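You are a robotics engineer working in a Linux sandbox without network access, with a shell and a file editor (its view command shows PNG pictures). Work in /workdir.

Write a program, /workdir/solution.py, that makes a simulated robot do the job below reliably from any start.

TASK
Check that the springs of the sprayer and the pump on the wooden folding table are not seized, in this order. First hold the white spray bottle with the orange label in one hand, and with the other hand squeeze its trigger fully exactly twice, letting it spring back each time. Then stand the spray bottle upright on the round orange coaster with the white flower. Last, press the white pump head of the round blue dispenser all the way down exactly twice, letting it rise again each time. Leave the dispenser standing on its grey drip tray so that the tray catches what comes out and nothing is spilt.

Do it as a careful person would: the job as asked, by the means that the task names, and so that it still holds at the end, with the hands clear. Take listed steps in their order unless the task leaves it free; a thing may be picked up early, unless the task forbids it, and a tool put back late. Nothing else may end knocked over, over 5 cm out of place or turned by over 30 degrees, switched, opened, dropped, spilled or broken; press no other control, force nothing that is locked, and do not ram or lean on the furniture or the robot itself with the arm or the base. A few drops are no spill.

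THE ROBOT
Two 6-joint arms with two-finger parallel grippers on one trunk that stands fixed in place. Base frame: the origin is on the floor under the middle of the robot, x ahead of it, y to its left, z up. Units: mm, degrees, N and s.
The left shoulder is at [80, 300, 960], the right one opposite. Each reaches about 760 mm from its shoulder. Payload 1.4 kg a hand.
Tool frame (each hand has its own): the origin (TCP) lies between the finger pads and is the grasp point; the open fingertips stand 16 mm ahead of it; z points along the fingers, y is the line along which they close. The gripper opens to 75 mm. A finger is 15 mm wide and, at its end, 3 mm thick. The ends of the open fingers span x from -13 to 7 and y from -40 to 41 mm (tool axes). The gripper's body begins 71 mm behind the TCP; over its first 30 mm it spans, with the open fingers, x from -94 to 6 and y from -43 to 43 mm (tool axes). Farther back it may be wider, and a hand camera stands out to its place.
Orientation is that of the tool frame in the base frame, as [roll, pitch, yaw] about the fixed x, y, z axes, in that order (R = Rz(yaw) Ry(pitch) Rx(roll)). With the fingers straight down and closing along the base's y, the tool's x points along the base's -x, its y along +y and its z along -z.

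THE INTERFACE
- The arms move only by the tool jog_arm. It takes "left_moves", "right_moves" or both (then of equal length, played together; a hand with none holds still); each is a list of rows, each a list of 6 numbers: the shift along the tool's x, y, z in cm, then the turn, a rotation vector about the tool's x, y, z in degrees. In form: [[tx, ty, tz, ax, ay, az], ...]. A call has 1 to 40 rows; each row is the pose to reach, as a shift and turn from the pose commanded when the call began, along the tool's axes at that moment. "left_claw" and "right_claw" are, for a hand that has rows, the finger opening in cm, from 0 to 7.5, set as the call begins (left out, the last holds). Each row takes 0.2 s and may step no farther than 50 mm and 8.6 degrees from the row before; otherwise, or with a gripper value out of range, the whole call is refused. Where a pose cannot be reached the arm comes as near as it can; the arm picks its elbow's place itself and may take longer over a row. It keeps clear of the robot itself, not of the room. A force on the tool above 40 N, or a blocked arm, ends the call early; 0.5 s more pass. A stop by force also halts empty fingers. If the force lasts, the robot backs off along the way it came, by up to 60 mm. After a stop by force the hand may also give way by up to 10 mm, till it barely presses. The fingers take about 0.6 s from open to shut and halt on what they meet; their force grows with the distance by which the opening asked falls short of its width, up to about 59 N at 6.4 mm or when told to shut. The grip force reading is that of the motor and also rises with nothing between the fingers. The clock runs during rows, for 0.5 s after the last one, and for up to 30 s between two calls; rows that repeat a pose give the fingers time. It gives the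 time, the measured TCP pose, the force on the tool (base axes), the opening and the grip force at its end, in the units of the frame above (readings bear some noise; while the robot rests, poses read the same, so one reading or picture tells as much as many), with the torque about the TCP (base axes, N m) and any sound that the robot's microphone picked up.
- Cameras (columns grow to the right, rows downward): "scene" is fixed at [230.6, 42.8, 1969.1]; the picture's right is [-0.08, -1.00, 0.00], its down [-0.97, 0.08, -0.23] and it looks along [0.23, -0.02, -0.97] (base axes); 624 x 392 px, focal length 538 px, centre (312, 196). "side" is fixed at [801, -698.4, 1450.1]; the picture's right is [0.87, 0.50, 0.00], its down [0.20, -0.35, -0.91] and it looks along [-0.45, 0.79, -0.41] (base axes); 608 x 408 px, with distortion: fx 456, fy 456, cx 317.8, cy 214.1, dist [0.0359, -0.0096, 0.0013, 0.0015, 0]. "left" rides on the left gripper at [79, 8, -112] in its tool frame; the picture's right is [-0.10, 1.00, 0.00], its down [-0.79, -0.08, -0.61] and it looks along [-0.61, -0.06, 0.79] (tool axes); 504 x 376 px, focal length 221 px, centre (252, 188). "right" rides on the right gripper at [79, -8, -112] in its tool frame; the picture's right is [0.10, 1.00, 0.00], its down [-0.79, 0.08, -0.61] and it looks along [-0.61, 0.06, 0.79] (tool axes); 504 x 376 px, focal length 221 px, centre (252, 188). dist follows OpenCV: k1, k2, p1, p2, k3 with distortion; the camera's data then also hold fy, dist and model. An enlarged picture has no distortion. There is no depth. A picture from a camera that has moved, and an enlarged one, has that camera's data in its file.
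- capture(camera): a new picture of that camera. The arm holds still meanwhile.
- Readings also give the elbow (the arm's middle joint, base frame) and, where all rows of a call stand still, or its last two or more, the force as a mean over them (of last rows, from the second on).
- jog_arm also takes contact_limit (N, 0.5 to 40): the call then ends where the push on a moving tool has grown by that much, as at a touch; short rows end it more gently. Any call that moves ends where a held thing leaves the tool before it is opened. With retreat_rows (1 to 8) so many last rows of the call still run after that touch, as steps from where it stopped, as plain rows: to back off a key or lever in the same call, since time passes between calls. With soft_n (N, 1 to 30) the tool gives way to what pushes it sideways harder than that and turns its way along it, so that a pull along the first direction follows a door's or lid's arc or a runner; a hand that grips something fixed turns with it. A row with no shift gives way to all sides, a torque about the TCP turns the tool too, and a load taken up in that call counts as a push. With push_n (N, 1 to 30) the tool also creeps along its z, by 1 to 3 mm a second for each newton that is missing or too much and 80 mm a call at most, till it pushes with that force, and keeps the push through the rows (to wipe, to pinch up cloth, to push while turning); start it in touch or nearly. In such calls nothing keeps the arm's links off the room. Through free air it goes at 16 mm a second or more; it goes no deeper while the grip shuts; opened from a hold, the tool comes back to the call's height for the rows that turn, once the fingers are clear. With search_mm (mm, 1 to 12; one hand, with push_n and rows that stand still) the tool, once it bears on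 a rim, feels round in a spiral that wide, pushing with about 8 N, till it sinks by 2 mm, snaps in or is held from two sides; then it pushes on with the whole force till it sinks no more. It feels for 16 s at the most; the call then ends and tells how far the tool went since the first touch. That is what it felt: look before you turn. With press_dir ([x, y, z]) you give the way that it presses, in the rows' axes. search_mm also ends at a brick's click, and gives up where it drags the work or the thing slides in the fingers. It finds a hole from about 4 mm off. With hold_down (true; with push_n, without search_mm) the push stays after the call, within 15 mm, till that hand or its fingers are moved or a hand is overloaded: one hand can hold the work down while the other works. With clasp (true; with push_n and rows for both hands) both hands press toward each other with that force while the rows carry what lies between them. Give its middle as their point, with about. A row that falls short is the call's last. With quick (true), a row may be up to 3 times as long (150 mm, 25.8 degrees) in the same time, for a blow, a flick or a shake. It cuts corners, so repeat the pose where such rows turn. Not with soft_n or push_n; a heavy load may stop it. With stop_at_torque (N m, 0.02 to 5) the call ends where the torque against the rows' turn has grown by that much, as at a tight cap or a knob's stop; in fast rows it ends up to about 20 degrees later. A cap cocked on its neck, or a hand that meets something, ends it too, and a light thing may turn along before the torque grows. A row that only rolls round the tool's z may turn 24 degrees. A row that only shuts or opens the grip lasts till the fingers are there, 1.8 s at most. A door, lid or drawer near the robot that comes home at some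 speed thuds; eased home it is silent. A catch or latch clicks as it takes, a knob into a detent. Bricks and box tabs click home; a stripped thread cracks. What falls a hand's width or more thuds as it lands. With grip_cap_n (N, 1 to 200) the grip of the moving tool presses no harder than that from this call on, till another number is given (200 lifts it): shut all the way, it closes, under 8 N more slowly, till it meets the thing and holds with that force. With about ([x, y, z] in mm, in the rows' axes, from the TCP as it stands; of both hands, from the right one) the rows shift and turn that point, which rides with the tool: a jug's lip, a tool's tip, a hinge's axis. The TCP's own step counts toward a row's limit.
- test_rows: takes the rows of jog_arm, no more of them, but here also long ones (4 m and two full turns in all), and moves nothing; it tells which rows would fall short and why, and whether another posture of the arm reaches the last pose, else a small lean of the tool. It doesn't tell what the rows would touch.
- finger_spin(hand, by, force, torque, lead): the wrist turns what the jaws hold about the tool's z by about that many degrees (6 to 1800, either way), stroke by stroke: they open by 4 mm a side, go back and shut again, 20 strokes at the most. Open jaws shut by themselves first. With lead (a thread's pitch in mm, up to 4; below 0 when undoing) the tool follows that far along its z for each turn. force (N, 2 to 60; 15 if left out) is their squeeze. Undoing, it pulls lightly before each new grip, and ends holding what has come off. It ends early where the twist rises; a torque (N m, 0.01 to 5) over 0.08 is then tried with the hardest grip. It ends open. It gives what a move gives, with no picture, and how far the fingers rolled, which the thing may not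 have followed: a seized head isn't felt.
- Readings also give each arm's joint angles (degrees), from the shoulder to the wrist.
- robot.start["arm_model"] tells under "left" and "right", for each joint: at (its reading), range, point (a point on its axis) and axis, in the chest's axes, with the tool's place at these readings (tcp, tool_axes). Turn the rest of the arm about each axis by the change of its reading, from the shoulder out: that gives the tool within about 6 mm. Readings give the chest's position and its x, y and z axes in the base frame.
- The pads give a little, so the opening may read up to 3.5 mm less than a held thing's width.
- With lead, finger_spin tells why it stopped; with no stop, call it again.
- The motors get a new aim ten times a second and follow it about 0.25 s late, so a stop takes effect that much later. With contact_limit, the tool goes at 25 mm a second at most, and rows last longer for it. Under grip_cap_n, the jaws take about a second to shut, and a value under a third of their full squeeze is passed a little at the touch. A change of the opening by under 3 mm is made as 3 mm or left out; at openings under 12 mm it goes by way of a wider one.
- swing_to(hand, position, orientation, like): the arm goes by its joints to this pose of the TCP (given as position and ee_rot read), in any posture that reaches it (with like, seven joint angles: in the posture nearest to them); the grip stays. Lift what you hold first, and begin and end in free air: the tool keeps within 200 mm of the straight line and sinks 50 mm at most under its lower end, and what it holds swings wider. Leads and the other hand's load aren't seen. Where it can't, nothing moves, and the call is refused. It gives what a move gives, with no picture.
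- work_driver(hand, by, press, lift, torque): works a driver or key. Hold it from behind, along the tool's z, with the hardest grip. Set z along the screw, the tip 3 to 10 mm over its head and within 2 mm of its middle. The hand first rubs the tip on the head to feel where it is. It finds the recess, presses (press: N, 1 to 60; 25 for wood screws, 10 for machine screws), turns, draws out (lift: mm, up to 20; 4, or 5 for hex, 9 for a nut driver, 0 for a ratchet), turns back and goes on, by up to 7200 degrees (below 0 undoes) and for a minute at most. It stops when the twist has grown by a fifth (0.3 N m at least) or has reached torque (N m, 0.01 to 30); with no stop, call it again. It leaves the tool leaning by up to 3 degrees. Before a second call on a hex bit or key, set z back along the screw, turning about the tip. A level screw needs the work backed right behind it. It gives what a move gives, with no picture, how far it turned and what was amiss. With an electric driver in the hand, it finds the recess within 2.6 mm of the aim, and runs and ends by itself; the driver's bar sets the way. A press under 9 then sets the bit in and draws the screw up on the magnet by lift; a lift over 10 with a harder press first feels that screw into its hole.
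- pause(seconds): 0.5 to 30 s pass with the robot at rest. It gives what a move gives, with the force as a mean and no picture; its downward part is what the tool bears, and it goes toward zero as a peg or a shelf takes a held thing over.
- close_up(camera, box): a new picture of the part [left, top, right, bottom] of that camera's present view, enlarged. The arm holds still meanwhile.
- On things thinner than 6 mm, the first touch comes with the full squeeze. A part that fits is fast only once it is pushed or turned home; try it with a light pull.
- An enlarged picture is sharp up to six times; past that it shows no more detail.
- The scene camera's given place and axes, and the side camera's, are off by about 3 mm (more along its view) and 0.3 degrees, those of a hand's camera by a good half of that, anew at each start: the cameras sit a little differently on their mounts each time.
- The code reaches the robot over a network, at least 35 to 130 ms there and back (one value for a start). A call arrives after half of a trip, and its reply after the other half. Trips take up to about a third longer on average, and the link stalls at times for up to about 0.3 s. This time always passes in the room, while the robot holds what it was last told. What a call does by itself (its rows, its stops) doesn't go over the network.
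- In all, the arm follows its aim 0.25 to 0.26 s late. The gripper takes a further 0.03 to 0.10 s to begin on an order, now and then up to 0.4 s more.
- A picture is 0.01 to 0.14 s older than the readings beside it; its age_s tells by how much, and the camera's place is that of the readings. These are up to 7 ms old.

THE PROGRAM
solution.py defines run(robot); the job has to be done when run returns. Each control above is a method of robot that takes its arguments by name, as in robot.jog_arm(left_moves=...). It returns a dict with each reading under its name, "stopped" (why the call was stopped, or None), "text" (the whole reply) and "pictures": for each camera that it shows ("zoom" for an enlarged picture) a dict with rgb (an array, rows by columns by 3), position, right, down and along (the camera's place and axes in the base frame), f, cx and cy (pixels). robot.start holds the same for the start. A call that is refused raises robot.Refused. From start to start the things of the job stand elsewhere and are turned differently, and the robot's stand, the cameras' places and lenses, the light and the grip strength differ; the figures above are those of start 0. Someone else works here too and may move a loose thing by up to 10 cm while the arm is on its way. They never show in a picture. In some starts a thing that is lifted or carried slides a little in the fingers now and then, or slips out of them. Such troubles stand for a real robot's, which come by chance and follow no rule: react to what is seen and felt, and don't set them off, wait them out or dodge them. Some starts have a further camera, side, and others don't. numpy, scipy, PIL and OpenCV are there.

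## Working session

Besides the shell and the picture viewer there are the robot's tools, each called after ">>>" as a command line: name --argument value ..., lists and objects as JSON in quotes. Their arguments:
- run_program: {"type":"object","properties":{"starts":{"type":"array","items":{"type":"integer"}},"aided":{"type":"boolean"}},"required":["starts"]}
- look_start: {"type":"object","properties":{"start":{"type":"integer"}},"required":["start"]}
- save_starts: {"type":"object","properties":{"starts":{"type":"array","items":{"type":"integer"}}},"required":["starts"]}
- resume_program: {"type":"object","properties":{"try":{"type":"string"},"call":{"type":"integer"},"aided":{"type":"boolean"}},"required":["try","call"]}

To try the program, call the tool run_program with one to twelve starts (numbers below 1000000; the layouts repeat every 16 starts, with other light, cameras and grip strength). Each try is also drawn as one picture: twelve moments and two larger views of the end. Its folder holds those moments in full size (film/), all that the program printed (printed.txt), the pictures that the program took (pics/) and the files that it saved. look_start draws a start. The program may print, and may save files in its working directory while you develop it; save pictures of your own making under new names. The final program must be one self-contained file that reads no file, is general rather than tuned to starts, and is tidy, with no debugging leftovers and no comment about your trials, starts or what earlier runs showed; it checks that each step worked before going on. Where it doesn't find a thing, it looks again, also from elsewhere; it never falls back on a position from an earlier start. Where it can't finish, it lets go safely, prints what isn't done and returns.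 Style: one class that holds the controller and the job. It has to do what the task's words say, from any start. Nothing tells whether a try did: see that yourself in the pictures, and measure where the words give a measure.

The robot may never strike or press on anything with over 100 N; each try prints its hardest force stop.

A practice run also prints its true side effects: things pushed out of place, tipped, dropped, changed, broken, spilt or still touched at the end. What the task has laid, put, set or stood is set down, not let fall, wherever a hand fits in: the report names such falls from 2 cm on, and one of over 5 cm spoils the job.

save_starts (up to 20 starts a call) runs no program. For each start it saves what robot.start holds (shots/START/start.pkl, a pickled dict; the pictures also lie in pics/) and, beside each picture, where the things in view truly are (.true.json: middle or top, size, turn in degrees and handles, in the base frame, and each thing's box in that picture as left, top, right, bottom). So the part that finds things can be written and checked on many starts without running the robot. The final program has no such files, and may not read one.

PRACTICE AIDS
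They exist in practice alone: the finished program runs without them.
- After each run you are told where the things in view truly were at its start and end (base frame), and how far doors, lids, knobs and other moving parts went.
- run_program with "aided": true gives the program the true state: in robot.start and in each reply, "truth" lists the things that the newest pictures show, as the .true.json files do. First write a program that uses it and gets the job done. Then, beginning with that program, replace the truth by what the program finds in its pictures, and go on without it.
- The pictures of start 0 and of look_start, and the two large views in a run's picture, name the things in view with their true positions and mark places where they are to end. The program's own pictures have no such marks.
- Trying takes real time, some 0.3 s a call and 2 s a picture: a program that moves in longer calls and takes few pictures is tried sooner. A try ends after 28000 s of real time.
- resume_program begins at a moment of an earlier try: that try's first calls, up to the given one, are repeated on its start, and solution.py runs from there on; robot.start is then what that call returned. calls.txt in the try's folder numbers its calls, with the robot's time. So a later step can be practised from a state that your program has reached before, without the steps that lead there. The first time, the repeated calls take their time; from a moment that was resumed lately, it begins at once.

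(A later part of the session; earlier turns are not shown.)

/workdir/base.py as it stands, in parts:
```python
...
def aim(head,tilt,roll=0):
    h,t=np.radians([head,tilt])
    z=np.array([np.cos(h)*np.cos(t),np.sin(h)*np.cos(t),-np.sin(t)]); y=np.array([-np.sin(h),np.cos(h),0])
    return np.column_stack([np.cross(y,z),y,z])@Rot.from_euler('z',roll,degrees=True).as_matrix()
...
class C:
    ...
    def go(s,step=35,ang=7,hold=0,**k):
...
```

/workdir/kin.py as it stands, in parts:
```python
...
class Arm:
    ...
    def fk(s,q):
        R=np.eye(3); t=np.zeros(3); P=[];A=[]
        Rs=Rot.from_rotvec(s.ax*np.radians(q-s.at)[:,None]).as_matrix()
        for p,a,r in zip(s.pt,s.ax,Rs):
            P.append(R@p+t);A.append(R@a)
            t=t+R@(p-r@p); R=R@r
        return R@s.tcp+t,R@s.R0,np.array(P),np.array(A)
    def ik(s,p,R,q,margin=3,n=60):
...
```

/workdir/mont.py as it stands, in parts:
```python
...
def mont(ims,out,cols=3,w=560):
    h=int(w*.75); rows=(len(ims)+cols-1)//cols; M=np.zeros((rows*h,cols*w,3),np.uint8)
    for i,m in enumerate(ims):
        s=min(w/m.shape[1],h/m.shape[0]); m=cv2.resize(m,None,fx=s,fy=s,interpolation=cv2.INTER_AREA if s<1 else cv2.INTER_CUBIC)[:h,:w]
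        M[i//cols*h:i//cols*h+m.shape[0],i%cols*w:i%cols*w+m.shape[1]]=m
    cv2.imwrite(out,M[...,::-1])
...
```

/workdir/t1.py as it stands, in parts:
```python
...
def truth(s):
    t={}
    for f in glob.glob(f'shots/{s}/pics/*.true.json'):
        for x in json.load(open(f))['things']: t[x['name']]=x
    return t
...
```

```bash
cd /workdir && cat t2.py && cat t3.py && cat t6.py && cat solution.py && cat mont.py && ls runs && cat summ.py && cat t1.py
```

```text
from t1 import *; import time
D=dispenser(); K=Shape([(ORANGE,lathe((0,48),(5,48)))])
G=np.stack(np.meshgrid(np.arange(340,900,7.),np.arange(-650,500,7.),[880.]),-1).reshape(-1,3)
turns=[vr([0,0,a]) for a in range(0,360,15)]
MB=[(WHITE,(0,0,130)),(WHITE,(0,0,262)),(ORANGE,(-48,0,255))]; MD=[(BLUE,(0,0,100)),(BLUE,(0,0,135)),(WHITE,(0,0,200)),(WHITE,(70,0,199))]
MK=[(WHITE,(0,0,5))]+[(ORANGE,(40*np.cos(a),40*np.sin(a),5)) for a in np.arange(4)*np.pi/2]
if __name__=='__main__':
  ims=[]
  for s in range(16):
    d=pickle.load(open(f'shots/{s}/start.pkl','rb')); T=truth(s); p=d['pictures']['scene']; img=None; txt=''
    for S,M,tn,n in((B,MB,turns,'stain spray'),(D,MD,turns,'detergent dispenser'),(K,MK,turns[:1],'orange felt coaster with transfer')):
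        t0=time.time(); f=search(p,S,M,G,tn)
        if not f: txt+=' none |'; continue
        q,Q,g,x=fit(p,S,f[0][1],f[0][2],spread((0,0,8),(6,6,0)),False)
        txt+=' %.2f %s %5.1f %s %.1fs |'%(f[0][0],(q-T[n]['centre'])[:2].round(1),(rv(Q)[2]-T[n]['yaw']+180)%360-180,g,time.time()-t0)
        img=draw(p,S,q,Q,img=img)
    print(s,txt); u=(project(p,np.array([560,-40,980.]))[0]*2).astype(int); ims.append(img[max(0,u[1]-190):u[1]+190,max(0,u[0]-270):u[0]+270])
  mont(ims[:12],'pics/a.png',4,450)
from t2 import *; import sys
def handfit(e,S,O,R):
    p=e['pic']; x,Q=e[e['cam']]
    wrist=x+Q@[-44,0,-170]
    Bm=np.hstack([spread((3.5,3.5,3.5),(9,9,9),wrist-O)])
    q,Rq,g,xx=fit(p,S,O,R,Bm)
    dR=R@Rq.T; true=O+dR@(x-q)
    return q,Rq,g,true-x,dR,Q
if __name__=='__main__':
  for s in sys.argv[1:]:
    L=pickle.load(open(f'runs/{s}/log.pkl','rb')); ims=[]
    for e in L:
        if e['cam']=='scene' or e['tag']=='home': continue
        if e['tag'].startswith('pump'): b=e['T']['detergent dispenser']; S=D; R=vr([0,0,-90])
        else: b=e['T']['stain spray']; S=B; R=vr([0,0,b['yaw']])
        O=np.array(b['centre'][:2]+[880.]); t0=time.time()
        q,Rq,g,dp,dR,Q=handfit(e,S,O,R)
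        print('%-18s'%e['tag'],'dp',dp.round(1),'tool',(Q.T@dp).round(1),'rot tool',(Q.T@rv(dR)).round(1),g,'%.1f'%(time.time()-t0))
        img=draw(e['pic'],S,q,Rq); ims.append(img[::-1,::-1][150:,200:-200])
    mont(ims,f'pics/{s}.png',5,380)
from t2 import *
ims=[]
for s in range(16):
    d=pickle.load(open(f'shots/{s}/start.pkl','rb')); T=truth(s); p=d['pictures']['scene']
    X=np.stack(np.meshgrid(np.arange(900,250,-4.),np.arange(450,-650,-4.),[880.],indexing='ij'),-1)[:,:,0]
    uv=project(p,X)[0]; rgb=lookup(cv2.GaussianBlur(p['rgb'],(0,0),1.5),uv); L=np.log(rgb+4.); f=np.dstack([L[...,0]-L[...,1],L[...,1]-L[...,2],L[...,1]])
    near=np.linalg.norm(X[...,:2]-T['stain spray']['centre'][:2]-[60,0],axis=-1)<130
    ref=np.median(f[near&(f[...,0]>.1)&(f[...,0]<.3)],0); e=f-ref
    ok=(abs(e[...,0])<.07)&(abs(e[...,1])<.1)&(e[...,2]>-.35)&(e[...,2]<.25)
    m=rgb.copy(); m[ok]=m[ok]//2+np.array([0,120,0],np.uint8); ims.append(m)
mont(ims,'pics/a.png',4,400)
import numpy as np, pickle, cv2
from scipy.spatial.transform import Rotation as Rot
def aim(head,tilt,roll=0):
    h,t=np.radians([head,tilt])
    z=np.array([np.cos(h)*np.cos(t),np.sin(h)*np.cos(t),-np.sin(t)]); y=np.array([-np.sin(h),np.cos(h),0])
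    return np.column_stack([np.cross(y,z),y,z])@Rot.from_euler('z',roll,degrees=True).as_matrix()
def rv(R): return Rot.from_matrix(R).as_rotvec(degrees=True)
def vr(v): return Rot.from_rotvec(v,degrees=True).as_matrix()
def proj(p,X):
    d=np.array(X)-p['position']; z=d@p['along']
    return np.array([p['cx']+p['f']*(d@p['right'])/z,p['cy']+p['f']*(d@p['down'])/z]),z
class C:
    def __init__(s,robot):
        s.r=robot; s.o=robot.start; s.cmd={h:s.pose(h) for h in('left','right')}; s.log=[]
        s.T={t['name']:t for t in robot.start.get('truth',[])}
    def pose(s,h): return np.array(s.o[h+'_position']),Rot.from_euler('xyz',s.o[h+'_ee_rot'],degrees=True).as_matrix()
    def go(s,step=35,ang=7,hold=0,**k):
        G={h:k.pop(h) for h in('left','right') if h in k}
        n=1
        for h,(p,R) in G.items():
            p0,R0=s.cmd[h]; n=max(n,int(np.ceil(max(np.linalg.norm(p-p0)/step,np.linalg.norm(rv(R0.T@R))/ang))))
        for h,(p,R) in G.items():
            p0,R0=s.cmd[h]; d=np.r_[R0.T@(p-p0)/10,rv(R0.T@R)]
            k[h+'_moves']=[(d*min(1,i/n)).tolist() for i in range(1,n+1+hold)]
        s.o=s.r.jog_arm(**k)
        for h,(p,R) in G.items():
            s.cmd[h]=(np.array(p,float),R); x,Q=s.pose(h)
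            print(h,np.round(p),'err',(x-p).round(1),rv(Q@R.T).round(1),'F',s.o[h+'_force'],'w',s.o[h+'_gripper_width'],s.o[h+'_finger_force'],s.o['stopped'] or '')
    def snap(s,cam,X=None,r=100,tag=''):
        p=s.r.capture(camera=cam)['pictures'][cam]
        if X is not None:
            H,W=p['rgb'].shape[:2]; c,z=proj(p,X); h=r*p['f']/z
            p=s.r.close_up(camera=cam,box=[max(0,int(c[0]-h)),max(0,int(c[1]-h)),min(W,int(c[0]+h)),min(H,int(c[1]+h))])['pictures']['zoom']
        s.log.append(dict(tag=tag,cam=cam,pic=p,left=s.pose('left'),right=s.pose('right'),T=s.T)); pickle.dump(s.log,open('log.pkl','wb'))
        return p
def run(robot):
    c=C(robot); V=np.array
    import builtins; pr=builtins.print
    c.go(**{h:(c.cmd[h][0]+[-10,0,110],c.cmd[h][1]) for h in c.cmd})
    HL,HR=(V([350,300,1120.]),aim(0,20)),(V([350,-300,1120.]),aim(0,20))
    c.go(left=HL,right=HR)
    def snap(cam,tag):
        c.snap(cam,tag=tag); c.log[-1]['q']={h:c.o[h+'_joint angles'] for h in('left','right')}
    for cam in('scene','left','right'): snap(cam,'home')
    b=c.T['stain spray']; O=V(b['centre'][:2]+[880.]); h=(b['yaw']+70)%180-70; u=aim(h,0)[:,2]
    for d,z,t in((190,150,20),(150,120,20),(110,105,20),(110,105,30),(150,120,10)):
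        c.go(right=(O-d*u+[0,0,z],aim(h,t))); snap('right',f'body {d} {z} {t}')
    c.go(right=(O-190*u+[0,0,200],aim(h,20))); c.go(right=HR)
    h=np.clip(h-90,-60,-30); u=aim(h,0)[:,2]
    c.go(left=(O-190*u+[0,0,260],aim(h,10)))
    for d,z,t in((150,220,0),(100,210,0),(70,205,0),(70,205,-10),(100,210,10)):
        c.go(left=(O-d*u+[0,0,z],aim(h,t))); snap('left',f'trig {d} {z} {t}')
    c.go(left=(O-190*u+[0,0,260],aim(h,10))); c.go(left=HL)
    O=V(c.T['detergent dispenser']['centre'][:2]+[880.]); h=np.degrees(np.arctan2(O[1]-300,O[0]-60)); u=aim(h,0)[:,2]
    c.go(left=HL,left_claw=0,hold=3)
    for d,z,t in((120,240,15),(60,245,15),(16,250,15),(60,245,5)):
        c.go(left=(O-d*u+[0,0,z],aim(h,t))); snap('left',f'pump {d} {z} {t}')
    c.go(left=HL); snap('scene','end')
    pickle.dump(c.log,open('log.pkl','wb')); print('\n'*1500)
import pickle,sys,cv2,numpy as np
def mont(ims,out,cols=3,w=560):
    h=int(w*.75); rows=(len(ims)+cols-1)//cols; M=np.zeros((rows*h,cols*w,3),np.uint8)
    for i,m in enumerate(ims):
        s=min(w/m.shape[1],h/m.shape[0]); m=cv2.resize(m,None,fx=s,fy=s,interpolation=cv2.INTER_AREA if s<1 else cv2.INTER_CUBIC)[:h,:w]
        M[i//cols*h:i//cols*h+m.shape[0],i%cols*w:i%cols*w+m.shape[1]]=m
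    cv2.imwrite(out,M[...,::-1])
if __name__=='__main__':
    L=pickle.load(open(sys.argv[1]+'/log.pkl','rb'))
    idx=eval(sys.argv[2]) if len(sys.argv)>2 else range(len(L))
    ims=[]
    for i in idx:
        m=L[i]['pic']['rgb'].copy(); cv2.putText(m,f"{i} {L[i]['cam']} {L[i]['tag']}",(5,18),0,.6,(255,255,0),2); ims.append(m)
    mont(ims,'pics/a.png',*(map(int,sys.argv[3:])))
002_start0
002_start11
003_start1
003_start13
003_start14
003_start4
004_start13
005_start13
005_start4
005_start6
import pickle,json,sys,glob
for s in map(int,sys.argv[1:]):
    d=pickle.load(open(f'shots/{s}/start.pkl','rb'))
    t={}
    for f in glob.glob(f'shots/{s}/pics/*.true.json'):
        for x in json.load(open(f))['things']: t[x['name']]=x
    p=d['pictures']['scene']
    print(s,list(d['pictures']),d['left_position'],d['right_position'],d['chest position'],p['position'],p['f'],p['rgb'].shape)
    for n,x in t.items():
        if any(k in n for k in ['spray','coaster','pump','odds','dispenser']):
            print('    ',n,{k:v for k,v in x.items() if k not in('name','box','tilt','now','moves')})
    print('     others',[(n,[int(a) for a in x['centre']]) for n,x in t.items() if not any(k in n for k in ['spray','coaster','pump','odds','dispenser','drawer'])])
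from vis import *; import pickle,json,glob
from mont import mont
B=bottle()
def truth(s):
    t={}
    for f in glob.glob(f'shots/{s}/pics/*.true.json'):
        for x in json.load(open(f))['things']: t[x['name']]=x
    return t
if __name__=='__main__':
  for s in range(16):
    d=pickle.load(open(f'shots/{s}/start.pkl','rb')); T=truth(s); b=T['stain spray']; O=np.array(b['centre'][:2]+[880.]); R=vr([0,0,b['yaw']])
    for cam in('scene','side'):
        p=undist(d['pictures'][cam]); L=np.log(p['rgb']+4.)
        def patch(X,r):
            u=project(p,np.array(X,float))[0].round().astype(int); return L[max(0,u[1]-r):u[1]+r+1,max(0,u[0]-r):u[0]+r+1].reshape(-1,3)
        def f(a): 
            if len(a)==0: return ' '*16
            a=np.median(a,0); return '%3d %5.2f %5.2f |'%(np.exp(a[0])-4,a[0]-a[1],a[1]-a[2])
        o=patch(O+[0,0,235],16); o=o[np.argsort(o[:,1]-o[:,0])[:25]]
        c=patch(T['orange felt coaster with transfer']['centre'],14); c=c[np.argsort(c[:,1]-c[:,0])[:80]]
        print('%2d %5s'%(s,cam),'org',f(o),'wh',f(patch(O+[0,0,125],3)),'wood',f(patch(O+[130,60,0],6)),'coast',f(c),'blue',f(patch(np.array(T['detergent dispenser']['centre'])+[0,0,20],6)))
```

View /workdir/start0/pics/000_side.png

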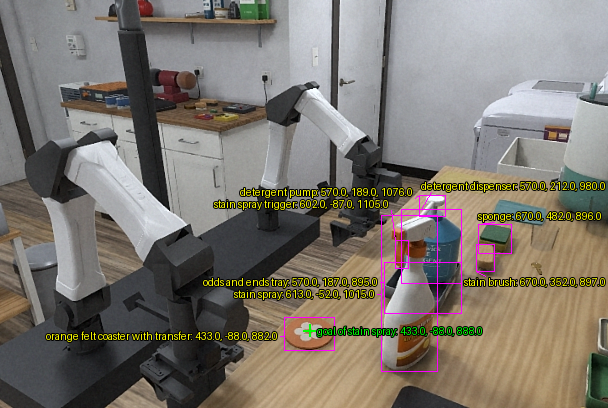

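View /workdir/start0/pics/000_scene.png

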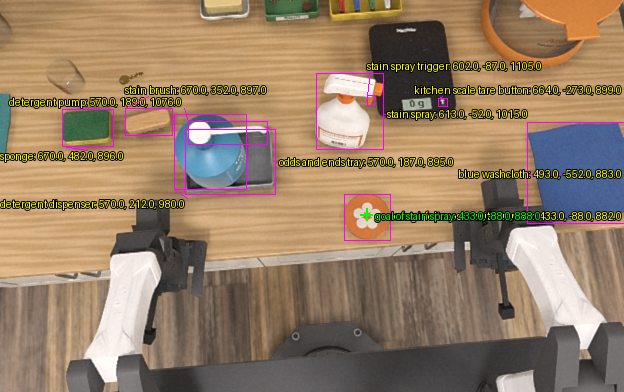

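```bash
cd /workdir && python summ.py 0 11 && python t2.py && python -c "
import pickle
d=pickle.load(open('shots/0/start.pkl','rb'));print(d['arm_model']['right']);print([k for k in d])"
```

```text
0 ['scene', 'right', 'left', 'side'] [308.8, 303.0, 885.9] [306.1, -300.6, 884.5] [0.1, -0.0, 959.9] [ 230.6   42.8 1969.1] 538.5 (392, 624, 3)
     stain spray {'centre': [613.0, -52.0, 1015.0], 'size': [111.0, 58.0, 270.0], 'yaw': 73.0, 'foot_top_z': [880.0, 1150.0]}
     stain spray trigger {'centre': [602.0, -87.0, 1105.0], 'handles': [[600.0, -94.0, 1100.0]], 'axis': [0.96, -0.29, 0.0], 'pivot': [604.0, -83.0, 1128.0], 'shut_open': [0.0, 20.0]}
     orange felt coaster with transfer {'centre': [433.0, -88.0, 882.0], 'size': [96.0, 96.0, 5.0], 'yaw': -79.0, 'foot_top_z': [880.0, 885.0]}
     detergent pump {'centre': [570.0, 189.0, 1076.0], 'handles': [[570.0, 212.0, 1085.0]], 'axis': [0.0, 0.0, -1.0], 'shut_open': [0.0, 18.0]}
     odds and ends tray {'centre': [570.0, 187.0, 895.0], 'size': [180.0, 120.0, 30.0], 'yaw': 90.0, 'foot_top_z': [880.0, 910.0]}
     detergent dispenser {'centre': [570.0, 212.0, 980.0], 'size': [124.0, 124.0, 140.0], 'yaw': 0.0, 'foot_top_z': [910.0, 1050.0]}
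     others [('blue washcloth', [493, -552, 883]), ('kitchen scale tare button', [664, -273, 899]), ('stain brush', [670, 352, 897]), ('sponge', [670, 482, 896])]
11 ['scene', 'right', 'left', 'side'] [396.4, 302.5, 886.4] [397.5, -299.5, 885.0] [-0.2, -0.0, 960.0] [ 121.9  614.2 1622.3] 414.4 (392, 624, 3)
     stain spray {'centre': [514.0, -21.0, 1015.0], 'size': [111.0, 58.0, 270.0], 'yaw': 170.0, 'foot_top_z': [880.0, 1150.0]}
     stain spray trigger {'centre': [551.0, -28.0, 1105.0], 'handles': [[557.0, -29.0, 1100.0]], 'axis': [0.18, 0.98, 0.0], 'pivot': [546.0, -27.0, 1128.0], 'shut_open': [0.0, 20.0]}
     orange felt coaster with transfer {'centre': [596.0, -272.0, 882.0], 'size': [96.0, 96.0, 5.0], 'yaw': -86.0, 'foot_top_z': [880.0, 885.0]}
     detergent pump {'centre': [620.0, 217.0, 1076.0], 'handles': [[620.0, 240.0, 1085.0]], 'axis': [0.0, 0.0, -1.0], 'shut_open': [0.0, 18.0]}
     odds and ends tray {'centre': [620.0, 215.0, 895.0], 'size': [180.0, 120.0, 30.0], 'yaw': 90.0, 'foot_top_z': [880.0, 910.0]}
     detergent dispenser {'centre': [620.0, 240.0, 980.0], 'size': [124.0, 124.0, 140.0], 'yaw': 0.0, 'foot_top_z': [910.0, 1050.0]}
     others [('kitchen scale tare button', [714, -245, 899]), ('stain brush', [720, 380, 897]), ('blue washcloth', [543, -602, 883]), ('sponge', [720, 510, 896]), ('kitchen scale', [800, -190, 889]), ('brass door key', [835, 345, 881])]
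0  0.44 [-2.9  3.2]   0.0 [(81, 81), (60, 104), (39, 39)] 0.5s | 0.65 [-4.7 -0.1] -90.2 [(72, 72), (70, 95)] 0.3s | 0.71 [-3.4  1.4]  81.7 [(100, 100)] 0.0s |
1  0.40 [-1.6  2.7]  -0.2 [(72, 72), (59, 110), (42, 43)] 0.7s | 0.52 [-2.   0.6] -90.5 [(70, 70), (69, 89)] 0.4s | 0.15 [-1.4  0.2] 160.3 [(60, 100)] 0.0s |
2  0.42 [-0.4 -5.1]  -0.3 [(65, 65), (51, 78), (34, 39)] 0.6s | 0.56 [-3.4 -8.4] -90.2 [(71, 71), (73, 96)] 0.3s | 0.75 [-1.7 -7.5]  -6.7 [(93, 98)] 0.0s |
3  0.46 [-7.1 -1.5]  -0.5 [(71, 71), (69, 80), (29, 41)] 0.7s | 0.53 [-5.4  0.3] -90.7 [(72, 72), (67, 96)] 0.5s | none |
4  0.49 [-1.8  1.2]   0.5 [(73, 73), (58, 72), (23, 39)] 0.5s | 0.65 [-1.3  4.6] -90.0 [(72, 72), (71, 95)] 0.4s | 0.65 [1.2 4.3]  32.8 [(86, 98)] 0.0s |
5  0.41 [ 0.3 -1.3]   0.2 [(60, 63), (62, 120), (38, 41)] 0.6s | 0.67 [-2.3 -0.9] -90.3 [(70, 70), (64, 93)] 0.3s | 0.55 [-1.4  0.3] -176.0 [(92, 98)] 0.0s |
6  0.42 [-1.8  2.5]  -0.3 [(57, 61), (53, 79), (36, 39)] 0.5s | 0.65 [-3.1  2.7] -90.4 [(68, 68), (68, 89)] 0.4s | 0.74 [-5.   4.7] -100.3 [(96, 97)] 0.0s |
7  0.39 [-5.3  1.5]   0.7 [(79, 79), (87, 118), (27, 57)] 1.1s | 0.54 [-9.3 -2.7] -90.2 [(57, 62), (71, 87)] 0.3s | 0.57 [-7.9 -0. ] 107.5 [(71, 91)] 0.0s |
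8  0.40 [-2.9 -0.9]  -0.1 [(80, 81), (42, 103), (41, 41)] 0.9s | 0.51 [-0.7 -4.5] -90.9 [(69, 69), (69, 89)] 0.4s | 0.61 [-3.1 -2. ]  25.0 [(90, 100)] 0.0s |
9  0.36 [ 0.3 -8.2]   0.3 [(55, 56), (43, 64), (24, 39)] 0.5s | 0.54 [-3.9 -9.1] -90.0 [(70, 70), (72, 90)] 0.3s | 0.44 [-1.  -8.7]  63.3 [(67, 100)] 0.0s |
10  0.54 [-2.1  5.9]  -0.4 [(80, 80), (76, 104), (42, 42)] 0.8s | 0.67 [-0.9  3. ] -90.6 [(70, 70), (65, 91)] 0.3s | 0.12 [-1.8  5.4]  23.4 [(68, 95)] 0.0s |
11  0.52 [12.8 -6.8]  -0.3 [(85, 89), (78, 99), (44, 56)] 1.7s | 0.63 [14.6 -0.5] -90.0 [(63, 66), (55, 89)] 0.3s | 0.34 [14.9 -5.3]  87.3 [(58, 84)] 0.0s |
12  0.45 [ 1.7 -6.7]   0.2 [(79, 79), (58, 104), (43, 43)] 0.6s | 0.63 [-0.8 -8.4] -90.2 [(72, 72), (72, 95)] 0.3s | none |
13  0.42 [-4.   5.5]  -0.7 [(59, 59), (46, 112), (40, 40)] 0.7s | 0.67 [-6.1  3.5] -90.5 [(70, 70), (68, 94)] 0.4s | 0.49 [-6.9  7.8]  53.2 [(77, 98)] 0.0s |
14  0.44 [-1.7  0.3]  -0.0 [(56, 56), (48, 77), (23, 37)] 0.6s | 0.60 [-3.5  2.6] -90.6 [(72, 72), (62, 96)] 0.3s | 0.20 [-4.1  2.2] 156.4 [(65, 98)] 0.0s |
15  0.41 [-8.  -0.3]  -0.7 [(74, 74), (72, 95), (23, 40)] 0.5s | 0.61 [-4.7  0.9] -90.7 [(70, 70), (70, 95)] 0.4s | 0.77 [-7.7  3.9] -38.9 [(96, 98)] 0.0s |
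{'at': [-0.36, 7.85, 0.0, 118.42, 53.47, 89.55, -0.46], 'range': [[-148.0, 173.0], [-88.0, 118.0], [0.0, 0.0], [2.0, 175.0], [-88.0, 88.0], [2.0, 178.0], [-118.0, 118.0]], 'point': [[60.0, -300.0, -40.9], [80.0, -300.1, 0.0], [80.0, -300.1, 0.0], [116.1, -300.3, 261.5], [349.1, -301.8, 165.0], [388.9, -302.1, 91.1], [349.6, -301.5, 55.7]], 'axis': [[0.0, 0.0, 1.0], [0.0063, 1.0, 0.0], [0.0, 0.0, 0.0], [0.0063, 1.0, 0.0], [0.0063, 1.0, 0.0], [-1.0, 0.0063, -0.0045], [0.0045, 0.0079, -1.0]], 'slides': [False, False, False, False, False, False, False], 'tcp': [306.2, -300.6, -75.5], 'tool_axes': [[-1.0, -0.0017, -0.0045], [-0.0017, 1.0, 0.0079], [0.0045, 0.0079, -1.0]]}
['stopped', 'text', 'time', 'left_position', 'left_ee_rot', 'left_force', 'left_moment', 'left_gripper_width', 'left_finger_force', 'left_joint angles', 'left_elbow', 'right_position', 'right_ee_rot', 'right_force', 'right_moment', 'right_gripper_width', 'right_finger_force', 'right_joint angles', 'right_elbow', 'chest position', 'chest axes', 'pictures', 'arm_model']
```

```bash
cd /workdir && cat base.py > solution.py && cat >> solution.py <<'E'
def run(robot):
    c=C(robot); V=np.array; rng=np.random.default_rng(1); L=[]
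    c.go(**{h:(c.cmd[h][0]+[-10,0,110],c.cmd[h][1]) for h in c.cmd})
    c.go(left=(V([350,300,1120.]),aim(0,20)),right=(V([350,-300,1120.]),aim(0,20)))
    for i in range(70):
        a=1 if i<40 else .25
        G={h:(V([400,y,1200.])+a*rng.uniform(-40,40,3),aim(hd+a*rng.uniform(-10,10),8+a*rng.uniform(-8,8),a*rng.uniform(-8,8))) for h,y,hd in(('left',200,-20),('right',-250,20))}
        c.go(**G,hold=i%2*2)
        L.append(({k:v for k,v in c.o.items() if k not in('pictures','truth')},dict(c.cmd)))
    pickle.dump((robot.start['arm_model'],L),open('log.pkl','wb')); print('\n'*3000)
E
```

```text
(no output)
```

>>> run_program --starts '[8,2]' --aided true

```text
start 8: the program ran to its end; ended at 86 s after 72 calls; force stops 0; side effects: none; picture: runs/006_start8/film.png
truly, at the start (base frame, mm): stain spray middle [638.0, 5.0, 1015.0], turned 135.0 degrees; stain spray trigger middle [663.0, -21.0, 1105.0], turned to -0.0 degrees (shut 0.0, open 20.0); orange felt coaster with transfer middle [585.0, -251.0, 882.0], turned -31.0 degrees; detergent pump middle [720.0, 217.0, 1076.0], slid to -0.0 (shut 0.0, open 18.0); blue washcloth middle [643.0, -502.0, 883.0], its own corners [[536.0, -405.0, 883.0], [544.0, -603.0, 883.0], [743.0, -595.0, 884.0], [735.0, -398.0, 884.0]], 100% lying open; odds and ends tray middle [720.0, 215.0, 895.0], turned 90.0 degrees; detergent dispenser middle [720.0, 240.0, 980.0], turned 0.0 degrees; spare pacs drawer middle [747.0, -420.0, 750.0], slid to 0.0 (shut 0.0, open 336.0); stain kit drawer middle [747.0, 460.0, 750.0], slid to 0.0 (shut 0.0, open 336.0); kitchen scale tare button middle [814.0, -245.0, 899.0], slid to -0.0 (shut 0.0, open 2.0); stain brush middle [820.0, 380.0, 897.0],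 turned -80.0 degrees
truly, at the end (base frame, mm): stain spray middle [638.0, 5.0, 1015.0], turned 135.0 degrees; stain spray trigger middle [663.0, -21.0, 1105.0], turned to -0.0 degrees (shut 0.0, open 20.0); orange felt coaster with transfer middle [585.0, -251.0, 882.0], turned -31.0 degrees; detergent pump middle [720.0, 217.0, 1076.0], slid to -0.0 (shut 0.0, open 18.0); detergent dispenser middle [720.0, 240.0, 980.0], turned 0.0 degrees
truly, parts that move: stain spray trigger turns from 0 (shut) to 20 (open) degrees: -0 at the start, -0 to -0 on the way, -0 at the end; detergent pump slides from 0 (shut) to 18 (open) mm: -0 at the start, -0 to -0 on the way, -0 at the end; spare pacs drawer slides from 0 (shut) to 336 (open) mm: 0 at the start, 0 to 0 on the way, 0 at the end; stain kit drawer slides from 0 (shut) to 336 (open) mm: 0 at the start, 0 to 0 on the way, 0 at the end; kitchen scale tare button slides from 0 (shut) to 2 (open) mm: -0 at the start, -0 to -0 on the way, -0 at the end

start 2: the program ran to its end; ended at 93 s after 72 calls; force stops 0; side effects: none; picture: runs/006_start2/film.png
truly, at the start (base frame, mm): stain spray middle [637.0, -140.0, 1015.0], turned 51.0 degrees; stain spray trigger middle [614.0, -168.0, 1105.0], turned to -0.0 degrees (shut 0.0, open 20.0); orange felt coaster with transfer middle [627.0, -390.0, 882.0], turned 11.0 degrees; detergent pump middle [670.0, 101.0, 1076.0], slid to -0.0 (shut 0.0, open 18.0); stain kit drawer middle [697.0, 360.0, 750.0], slid to 0.0 (shut 0.0, open 336.0); detergent dispenser middle [670.0, 124.0, 980.0], turned 0.0 degrees; odds and ends tray middle [670.0, 99.0, 895.0], turned 90.0 degrees; blue washcloth middle [593.0, -602.0, 883.0],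 its own corners [[486.0, -505.0, 883.0], [494.0, -703.0, 883.0], [693.0, -695.0, 884.0], [685.0, -498.0, 884.0]], 100% lying open; kitchen scale tare button middle [764.0, -361.0, 899.0], slid to -0.0 (shut 0.0, open 2.0); stain brush middle [770.0, 264.0, 897.0], turned -80.0 degrees; sponge middle [770.0, 394.0, 896.0]; sock drawer middle [697.0, -80.0, 750.0], slid to -0.0 (shut 0.0, open 336.0); spare pacs drawer middle [697.0, -520.0, 750.0], slid to 0.0 (shut 0.0, open 336.0)
truly, at the end (base frame, mm): stain spray middle [637.0, -140.0, 1015.0], turned 51.0 degrees; stain spray trigger middle [614.0, -168.0, 1105.0], turned to -0.0 degrees (shut 0.0, open 20.0); orange felt coaster with transfer middle [627.0, -390.0, 882.0], turned 11.0 degrees; detergent pump middle [670.0, 101.0, 1076.0], slid to -0.0 (shut 0.0, open 18.0); detergent dispenser middle [670.0, 124.0, 980.0], turned 0.0 degrees; odds and ends tray middle [670.0, 99.0, 895.0], turned 90.0 degrees
truly, parts that move: stain spray trigger turns from 0 (shut) to 20 (open) degrees: -0 at the start, -0 to -0 on the way, -0 at the end; detergent pump slides from 0 (shut) to 18 (open) mm: -0 at the start, -0 to -0 on the way, -0 at the end; stain kit drawer slides from 0 (shut) to 336 (open) mm: 0 at the start, 0 to 0 on the way, 0 at the end; kitchen scale tare button slides from 0 (shut) to 2 (open) mm: -0 at the start, -0 to -0 on the way, -0 at the end; sock drawer slides from 0 (shut) to 336 (open) mm: -0 at the start, -0 to -0 on the way, -0 at the end; spare pacs drawer slides from 0 (shut) to 336 (open) mm: 0 at the start, 0 to 0 on the way, 0 at the end
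```

```bash
cd /workdir && cat > fr.py <<'E'
from kin import *; import matplotlib; matplotlib.use('Agg'); import matplotlib.pyplot as plt
fig,ax=plt.subplots(4,6,figsize=(18,10)); r=0
for run in('006_start8','006_start2'):
    m,L=pickle.load(open(f'runs/{run}/log.pkl','rb'))
    for h in('left','right'):
        A=Arm(m[h]); Q=[];E=[];T=[]
        for o,c in L:
            q=np.array(o[h+'_joint angles'])[A.k]
            q,_=A.ik(np.array(o[h+'_position']),Rot.from_euler('xyz',o[h+'_ee_rot'],degrees=True).as_matrix(),q,n=5)
            qc,e=A.ik(*c[h],q); x,R,P,X=A.fk(q)
            T.append(np.cross(X,x-P)/1000@o[h+'_force']+X@o[h+'_moment']); Q.append(q); E.append(qc-q)
        Q,E,T=map(np.array,(Q,E,T)); D=np.diff(Q,axis=0)
        print(run,h,'kp',[round(np.polyfit(np.radians(E[:,j]),T[:,j],1)[0],1) for j in range(6)],[round(np.corrcoef(E[:,j],T[:,j])[0,1],2) for j in range(6)])
        for j in range(6): ax[r,j].scatter(D[:,j],E[1:,j],c=np.arange(1,70)%2,s=12,cmap='bwr'); ax[r,j].grid()
        r+=1
plt.tight_layout(); plt.savefig('pics/a.png',dpi=75)
E
python fr.py
```

```text
Traceback (most recent call last):
  File "/workdir/fr.py", line 1, in <module>
    from kin import *; import matplotlib; matplotlib.use('Agg'); import matplotlib.pyplot as plt
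                       ^^^^^^^^^^^^^^^^^
ModuleNotFoundError: No module named 'matplotlib'
```

```bash
cd /workdir && cat > fr.py <<'E'
from kin import *; import cv2
M=np.full((4*200,6*240,3),255,np.uint8); r=0
for run in('006_start8','006_start2'):
    m,L=pickle.load(open(f'runs/{run}/log.pkl','rb'))
    for h in('left','right'):
        A=Arm(m[h]); Q=[];E=[];T=[]
        for o,c in L:
            q=np.array(o[h+'_joint angles'])[A.k]
            qc,e=A.ik(*c[h],q); x,R,P,X=A.fk(q)
            T.append(np.cross(X,x-P)/1000@o[h+'_force']+X@o[h+'_moment']); Q.append(q); E.append(qc-q)
        Q,E,T=map(np.array,(Q,E,T)); D=np.diff(Q,axis=0)
        print(run,h,'kp',[float(round(np.polyfit(np.radians(E[:,j]),T[:,j],1)[0],1)) for j in range(6)],[float(round(np.corrcoef(E[:,j],T[:,j])[0,1],2)) for j in range(6)])
        print('   up',[float(np.median(E[1:,j][D[:,j]>1]).round(2)) for j in range(6)],'down',[float(np.median(E[1:,j][D[:,j]<-1]).round(2)) for j in range(6)])
        for j in range(6):
            cx,cy=j*240+120,r*200+100
            for y in(-1,0,1): cv2.line(M,(cx-110,cy+y*50),(cx+110,cy+y*50),(200,200,200))
            cv2.line(M,(cx,cy-90),(cx,cy+90),(200,200,200))
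            for i in range(69): cv2.circle(M,(int(cx+D[i,j].clip(-11,11)*10),int(cy-E[i+1,j]*50)),2,(255,0,0) if i%2 else (0,0,255),-1)
        r+=1
cv2.imwrite('pics/a.png',M)
E
python fr.py
```

```text
006_start8 left kp [-31.4, 30.4, -102.4, 36.3, 10.9, -6.3] [-0.37, 0.27, -0.78, 0.46, 0.39, -0.5]
   up [-0.05, 0.4, 0.42, 0.55, 0.07, 0.42] down [-0.39, -0.24, -0.56, -0.52, -0.44, -0.3]
006_start8 right kp [-30.3, 53.6, -114.1, 23.1, 6.5, -4.6] [-0.44, 0.5, -0.82, 0.28, 0.31, -0.38]
   up [0.13, 0.44, 0.27, 0.51, 0.18, 0.43] down [-0.26, -0.09, -0.8, -0.54, -0.39, -0.25]
006_start2 left kp [-36.0, 60.6, -119.3, 48.9, 11.3, -8.5] [-0.44, 0.45, -0.81, 0.54, 0.52, -0.55]
   up [0.1, 0.31, 0.4, 0.49, 0.26, 0.32] down [-0.26, -0.16, -0.71, -0.54, -0.39, -0.31]
006_start2 right kp [-32.8, 51.3, -96.5, 22.5, 9.5, -6.8] [-0.51, 0.52, -0.82, 0.29, 0.43, -0.4]
   up [0.38, 0.27, 0.55, 0.38, 0.36, 0.19] down [-0.29, -0.2, -0.6, -0.51, -0.32, -0.31]
```

View /workdir/pics/a.png

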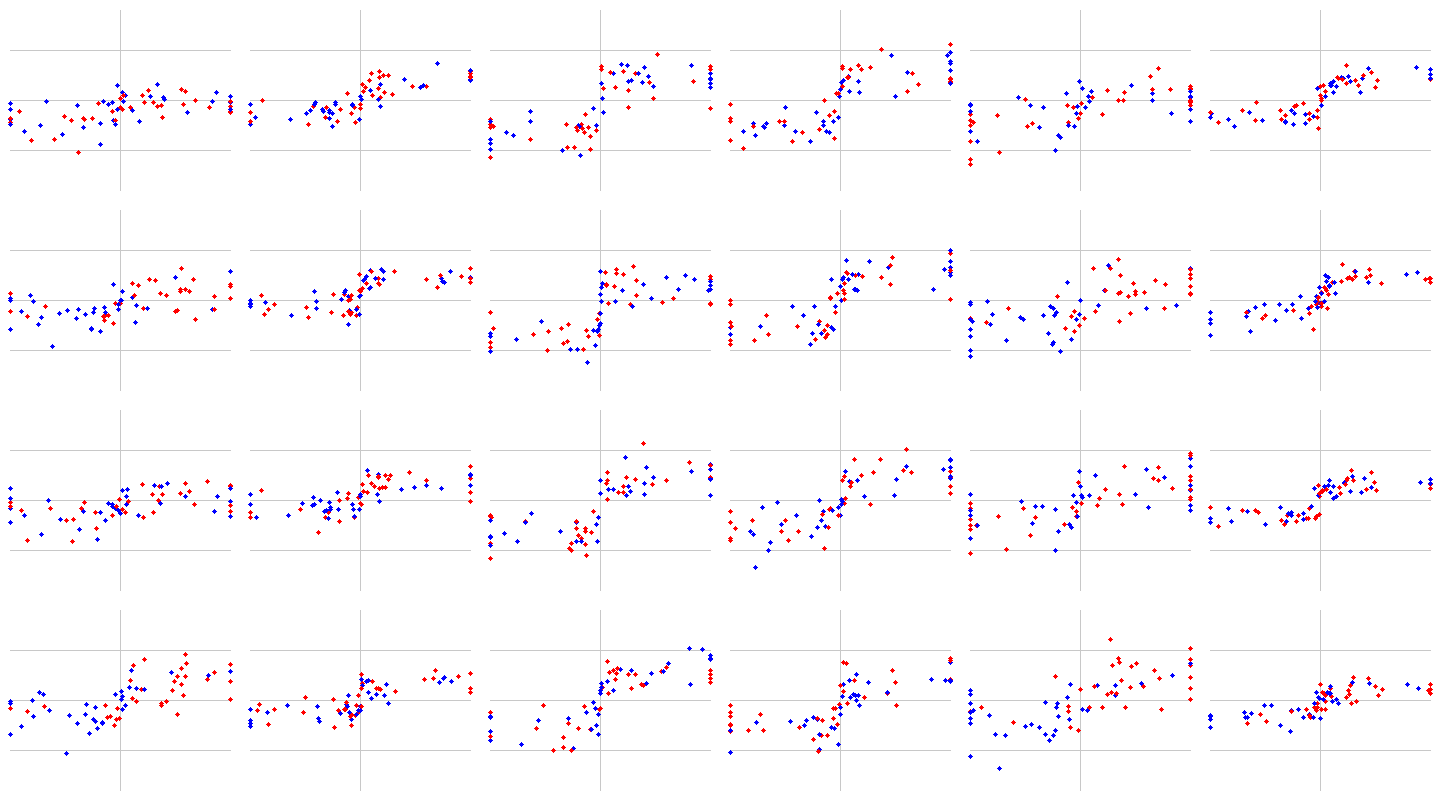

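```bash
mkdir -p /workdir/src && cd /workdir/src && cat > a_vision.py <<'E'
"""Works the trigger of the spray bottle twice, stands the bottle on the coaster
and presses the pump of the dispenser twice.

Things are found by fitting the outlines of solid models to the pictures. The fixed
cameras tell where they stand; the hand cameras correct the arms on the way there.
A pose is a pair (position in mm, rotation matrix); angles are in degrees.
"""
from functools import lru_cache

import cv2
import numpy as np
from scipy.spatial import ConvexHull
from scipy.spatial.transform import Rotation

TABLE = 880.0
UP = np.array([0.0, 0.0, 1.0])
WHITE, ORANGE, BLUE, EDGE = range(4)


# ---------------------------------------------------------------- geometry

def unit(v):
    return v / (np.linalg.norm(v, axis=-1, keepdims=True) + 1e-9)


def ramp(value, low, high):
    return np.clip((value - low) / (high - low), 0, 1)


def wrap(angle):
    return (angle + 180) % 360 - 180


def turn(vector):
    return Rotation.from_rotvec(vector, degrees=True).as_matrix()


def turn_of(matrix):
    return Rotation.from_matrix(matrix).as_rotvec(degrees=True)


def heading_of(direction):
    return np.degrees(np.arctan2(direction[1], direction[0]))


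def level(heading):
    return turn(heading * UP)[:, 0]


def pointing(heading, tilt):
    """Tool axes with the fingers along the heading, tilted down, closing level."""
    return turn(heading * UP) @ turn([0, 90 + tilt, 0])


def chain(a, b):
    return a[0] + a[1] @ b[0], a[1] @ b[1]


def invert(pose):
    return -pose[1].T @ pose[0], pose[1].T


def shifted(pose, by):
    return pose[0] + by, pose[1]


def placed(pose, points):
    return np.asarray(points) @ np.swapaxes(pose[1], -1, -2) + pose[0]


def between(a, b, part):
    return a[0] + part * (b[0] - a[0]), turn(part * turn_of(b[1] @ a[1].T)) @ a[1]


def gap(a, b):
    """Distance and angle between two poses."""
    return np.linalg.norm(a[0] - b[0]), np.linalg.norm(turn_of(a[1].T @ b[1]))


def lean_of(pose):
    return np.degrees(np.arccos(np.clip(pose[1][2, 2], -1, 1)))


# ---------------------------------------------------------------- models of the things

def lathe(*rings):
    """Points of rings (height, radius) or (height, half length, half width, squareness)."""
    a = np.linspace(0, 2 * np.pi, 32, endpoint=False)
    points = []
    for z, rx, *oval in rings:
        ry, e = oval or (rx, 2)
        k = (abs(np.cos(a)) ** e + abs(np.sin(a)) ** e) ** (-1 / e)
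        points.append(np.c_[rx * k * np.cos(a), ry * k * np.sin(a), np.full(len(a), z)])
    return np.vstack(points)


def slab(half, bevel, *corners):
    """Points of a bevelled plate with these (x, z) corners."""
    corners = np.array(corners, float)
    sides = unit(np.roll(corners, -1, 0) - corners)
    inner = corners + bevel * unit(sides - np.roll(sides, 1, 0))
    return np.array([(x, side * y, z) for ring, y in ((corners, half - bevel), (inner, half))
                     for x, z in ring for side in (-1, 1)])


def tube(radius, a, b):
    """Points of a tube between two (x, z) places."""
    ring = lathe((0, radius)) @ turn([0, 90 - heading_of(np.subtract(b, a)), 0]).T
    return np.vstack([ring + (x, 0, z) for x, z in (a, b)])


def label(side, half, low, high):
    """Points on the border of one of the bottle's labels, and the way out of it at each."""
    def wall(x):
        return side * 29 * (1 - abs(x / 53) ** 2.71) ** (1 / 2.71)
    border = [((x, wall(x), z), (0, 0, way)) for x in np.linspace(4 - half, half - 4, 14)
              for z, way in ((low, -1), (high, 1))]
    border += [((x, wall(x), z), (0.01 * x, wall(1.01 * x) - wall(x), 0))
               for x in (-half, half) for z in np.linspace(low + 4, high - 4, 14)]
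    points, ways = np.array(border).transpose(1, 0, 2)
    return points, unit(ways)


def model(parts, marks, labels=()):
    """Convex parts (colour, points), telling spots (colour, point) and labels."""
    faces = [np.unique(ConvexHull(points).equations.round(5), axis=0) for _, points in parts]
    return dict(parts=parts, faces=faces, marks=marks, labels=labels)


@lru_cache(maxsize=None)
def bottle(pull=0):
    """The spray bottle: foot at the origin, nozzle along -x, trigger pulled by so many degrees."""
    rings = [(0, 48.7, 27.7, 2.71), (5, 53, 29, 2.71), (100, 53, 29, 2.71), (110, 49.5, 27, 2.71),
             (120, 44.7, 24.3, 2.5), (140, 34.3, 21, 2.3), (160, 23.6, 20.5, 2.1),
             (172, 17.1, 16.9, 2), (181, 13.8), (206.4, 13.8)]
    pivot = np.array([-33.0, 0.0, 248.0])
    trigger = [slab(6.8, 1, (-39.6, 247), (-31, 244), (-39.7, 217.8), (-47.1, 218.8)),
               slab(6.8, 1, (-47.1, 219.8), (-39.7, 219.8), (-38.6, 199.1), (-43.9, 199.1))]
    parts = [(EDGE, lathe(*rings[:3])), (WHITE, lathe(*rings[2:6])), (WHITE, lathe(*rings[5:8])),
             (WHITE, lathe(*rings[7:9])), (WHITE, lathe(*rings[8:])),
             (ORANGE, lathe((206.4, 16.5), (223.8, 16.5), (225.8, 14.5))),
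             (ORANGE, lathe((225.8, 11), (238, 11))),
             (WHITE, slab(12.1, 2.5, (-44.2, 246.8), (-44.2, 266), (-42.2, 268), (24, 264.3),
                          (29.3, 262), (34, 252), (17, 235), (-11, 236.7))),
             (WHITE, slab(12.1, 2.5, (33, 255), (39.9, 231), (38.4, 225.3), (34.4, 224.3), (15, 236))),
             (ORANGE, slab(7.8, 1, (-57.8, 250.1), (-57.8, 265.2), (-44.2, 265.2), (-44.2, 250.1)))]
    parts += [(ORANGE, placed((pivot, turn([0, -pull, 0])), points - pivot)) for points in trigger]
    marks = [(WHITE, (0, 0, 130)), (WHITE, (0, 0, 262)), (ORANGE, (-48, 0, 255))]
    return model(parts, marks, [label(-1, 49.1, 8.3, 97.1), label(1, 45.3, 14.9, 84.5)])


@lru_cache(maxsize=None)
def dispenser(down=0):
    """The dispenser on its tray: origin on the table, spout along x, pump so many mm down."""
    head = [lathe((194.8, 20), (203, 20), (205, 18)), tube(4.8, (18, 198.9), (103.8, 197.7)),
            tube(4.8, (103.8, 197.7), (112.3, 182.9))]
    parts = [(BLUE, lathe((30, 55.9), (37.5, 62), (129.6, 62), (160.9, 19.9))),
             (BLUE, lathe((160.9, 19.9), (169.8, 19.9))), (WHITE, lathe((169.8, 6), (194.8 - down, 6)))]
    marks = [(BLUE, (0, 0, 100)), (BLUE, (0, 0, 135)), (WHITE, (0, 0, 200)), (WHITE, (70, 0, 199))]
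    return model(parts + [(WHITE, points - down * UP) for points in head], marks)


@lru_cache(maxsize=None)
def coaster():
    marks = [(WHITE, (0, 0, 5))] + [(ORANGE, 40 * level(a) + 5 * UP) for a in range(0, 360, 90)]
    return model([(ORANGE, lathe((0, 48), (5, 48)))], marks)


def entries(shape, eye, points):
    """For each part, how far along the rays from the eye to the points they enter it."""
    found = []
    for faces in shape["faces"]:
        slope = (points - eye) @ faces[:, :3].T
        reach = -(faces[:, :3] @ eye + faces[:, 3]) / np.where(abs(slope) < 1e-9, 1e-9, slope)
        enter, leave = np.where(slope < 0, reach, 0).max(1), np.where(slope >= 0, reach, np.inf).min(1)
        found.append(np.where(enter < leave, enter, np.inf))
    return np.array(found)


def outline(shape, pose, picture, spacing=3.0):
    """Points of the outline that the camera sees, the way outward and the colour inside."""
    eye = placed(invert(pose), picture["position"])
    pieces = []
    for index, (colour, points) in enumerate(shape["parts"]):
        ahead = unit(points.mean(0) - eye)
        across = unit(np.cross(ahead, (0.3, 0.5, 0.8)))
        rays = points - eye
        flat = rays @ np.c_[across, np.cross(ahead, across)] / np.maximum(rays @ ahead, 1)[:, None]
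        rim = points[cv2.convexHull(flat.astype("f4"), returnPoints=False)[:, 0]]
        sides = np.roll(rim, -1, 0) - rim
        ways = unit(np.cross(sides, rim - eye))
        ways *= np.sign(((rim - points.mean(0)) * ways).sum(1))[:, None]
        length = np.r_[0, np.cumsum(np.linalg.norm(np.cross(sides, unit(rim - eye)), axis=1))]
        step = spacing * (1 if colour == ORANGE else 1.5)
        at = np.arange(step / 2, length[-1], step)
        i = np.searchsorted(length, at) - 1
        part = (at - length[i]) / (length[i + 1] - length[i])
        pieces.append((rim[i] + sides[i] * part[:, None], ways[i], np.full(len(i), index)))
    points, ways, owner = map(np.concatenate, zip(*pieces))
    colours = np.array([colour for colour, _ in shape["parts"]])
    tints = np.where(colours == EDGE, WHITE, colours)
    inside, outside = entries(shape, eye, points - ways), entries(shape, eye, points + 1.5 * ways)
    contrast = (tints[outside.argmin(0)] != tints[owner]) & (outside.min(0) > 0.99)
    shown = (inside.argmin(0) == owner) & (np.isinf(outside.min(0)) | contrast)
    pieces = [(points[shown], ways[shown], colours[owner][shown])]
    for points, ways in shape["labels"]:
        rays = unit(points - eye)
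        ways = ways - rays * (ways * rays).sum(1)[:, None]
        depth = (1 - entries(shape, eye, points).min(0)) * np.linalg.norm(points - eye, axis=1)
        shown = (depth < 2) & (np.linalg.norm(ways, axis=1) > 0.3)
        pieces.append((points[shown], unit(ways[shown]), np.full(shown.sum(), ORANGE)))
    return tuple(map(np.concatenate, zip(*pieces)))


# ---------------------------------------------------------------- pictures

def project(picture, points):
    """Pixel places and depths of points."""
    rays = points - picture["position"]
    depth = np.maximum(rays @ picture["along"], 1.0)
    flat = np.stack([rays @ picture["right"], rays @ picture["down"]], -1) / depth[..., None]
    return picture["f"] * flat + (picture["cx"] - 0.5, picture["cy"] - 0.5), depth


def developed(picture):
    """The picture without distortion, with maps: white, orange, blue, none, log red, green, blue."""
    rgb = np.ascontiguousarray(picture["rgb"])
    if picture.get("dist") is not None:
        lens, ideal = (np.array([[picture["f"], 0, picture["cx"] - 0.5], [0, fy, picture["cy"] - 0.5],
                                 [0, 0, 1]]) for fy in (picture["fy"], picture["f"]))
        rgb = cv2.undistort(rgb, lens, np.array(picture["dist"], float), None, ideal)
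    r, g, b = np.moveaxis(cv2.GaussianBlur(rgb.astype("f4"), (0, 0), 0.6) + 4, 2, 0)
    rg, gb = np.log(r / g), np.log(g / b)
    maps = [ramp(np.maximum(abs(rg + gb), 2 * abs(rg)), 0.42, 0.18) * ramp(g, 55, 105),
            ramp(rg, 0.24, 0.46) * ramp(gb, 0, 0.15) * ramp(r, 25, 40),
            ramp(-rg, 0.12, 0.4) * ramp(-gb, -0.05, 0.05) * ramp(b, 25, 40),
            0 * r, np.log(r + 25), np.log(g + 25), np.log(b + 25)]
    camera = {key: np.array(picture[key], float)
              for key in ("position", "right", "down", "along", "f", "cx", "cy")}
    return dict(camera, rgb=rgb, maps=np.stack(maps, -1).astype("f4"))


def lookup(image, pixels):
    column, row = np.moveaxis(np.rint(pixels).astype(int), -1, 0)
    return image[row.clip(0, image.shape[0] - 1), column.clip(0, image.shape[1] - 1)]


def in_view(picture, pixels, border=3):
    size = np.array(picture["rgb"].shape[1::-1])
    return ((pixels > border) & (pixels < size - 1 - border)).all(-1)


def likeness(picture, maps, rim, places, turns, reach):
    """For many poses, how well the colours change across the outline as they should."""
    points, ways, colours = rim
    inner, outer = (lookup(maps, project(picture, placed((places[:, None], turns), points + side * ways))[0])
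                    for side in (-reach, reach))
    change = inner - outer
    tint = change[:, np.arange(len(colours)), colours] * np.where(colours == WHITE, 0.5, 1)
    edge = ramp(np.linalg.norm(change[..., 4:], axis=-1), 0.03, 0.4) * np.isin(colours, (WHITE, EDGE))
    return (tint + 0.5 * edge).mean(1)


def search(picture, shape, places, turns):
    """The likeliest poses of a thing among these places and turns, best first."""
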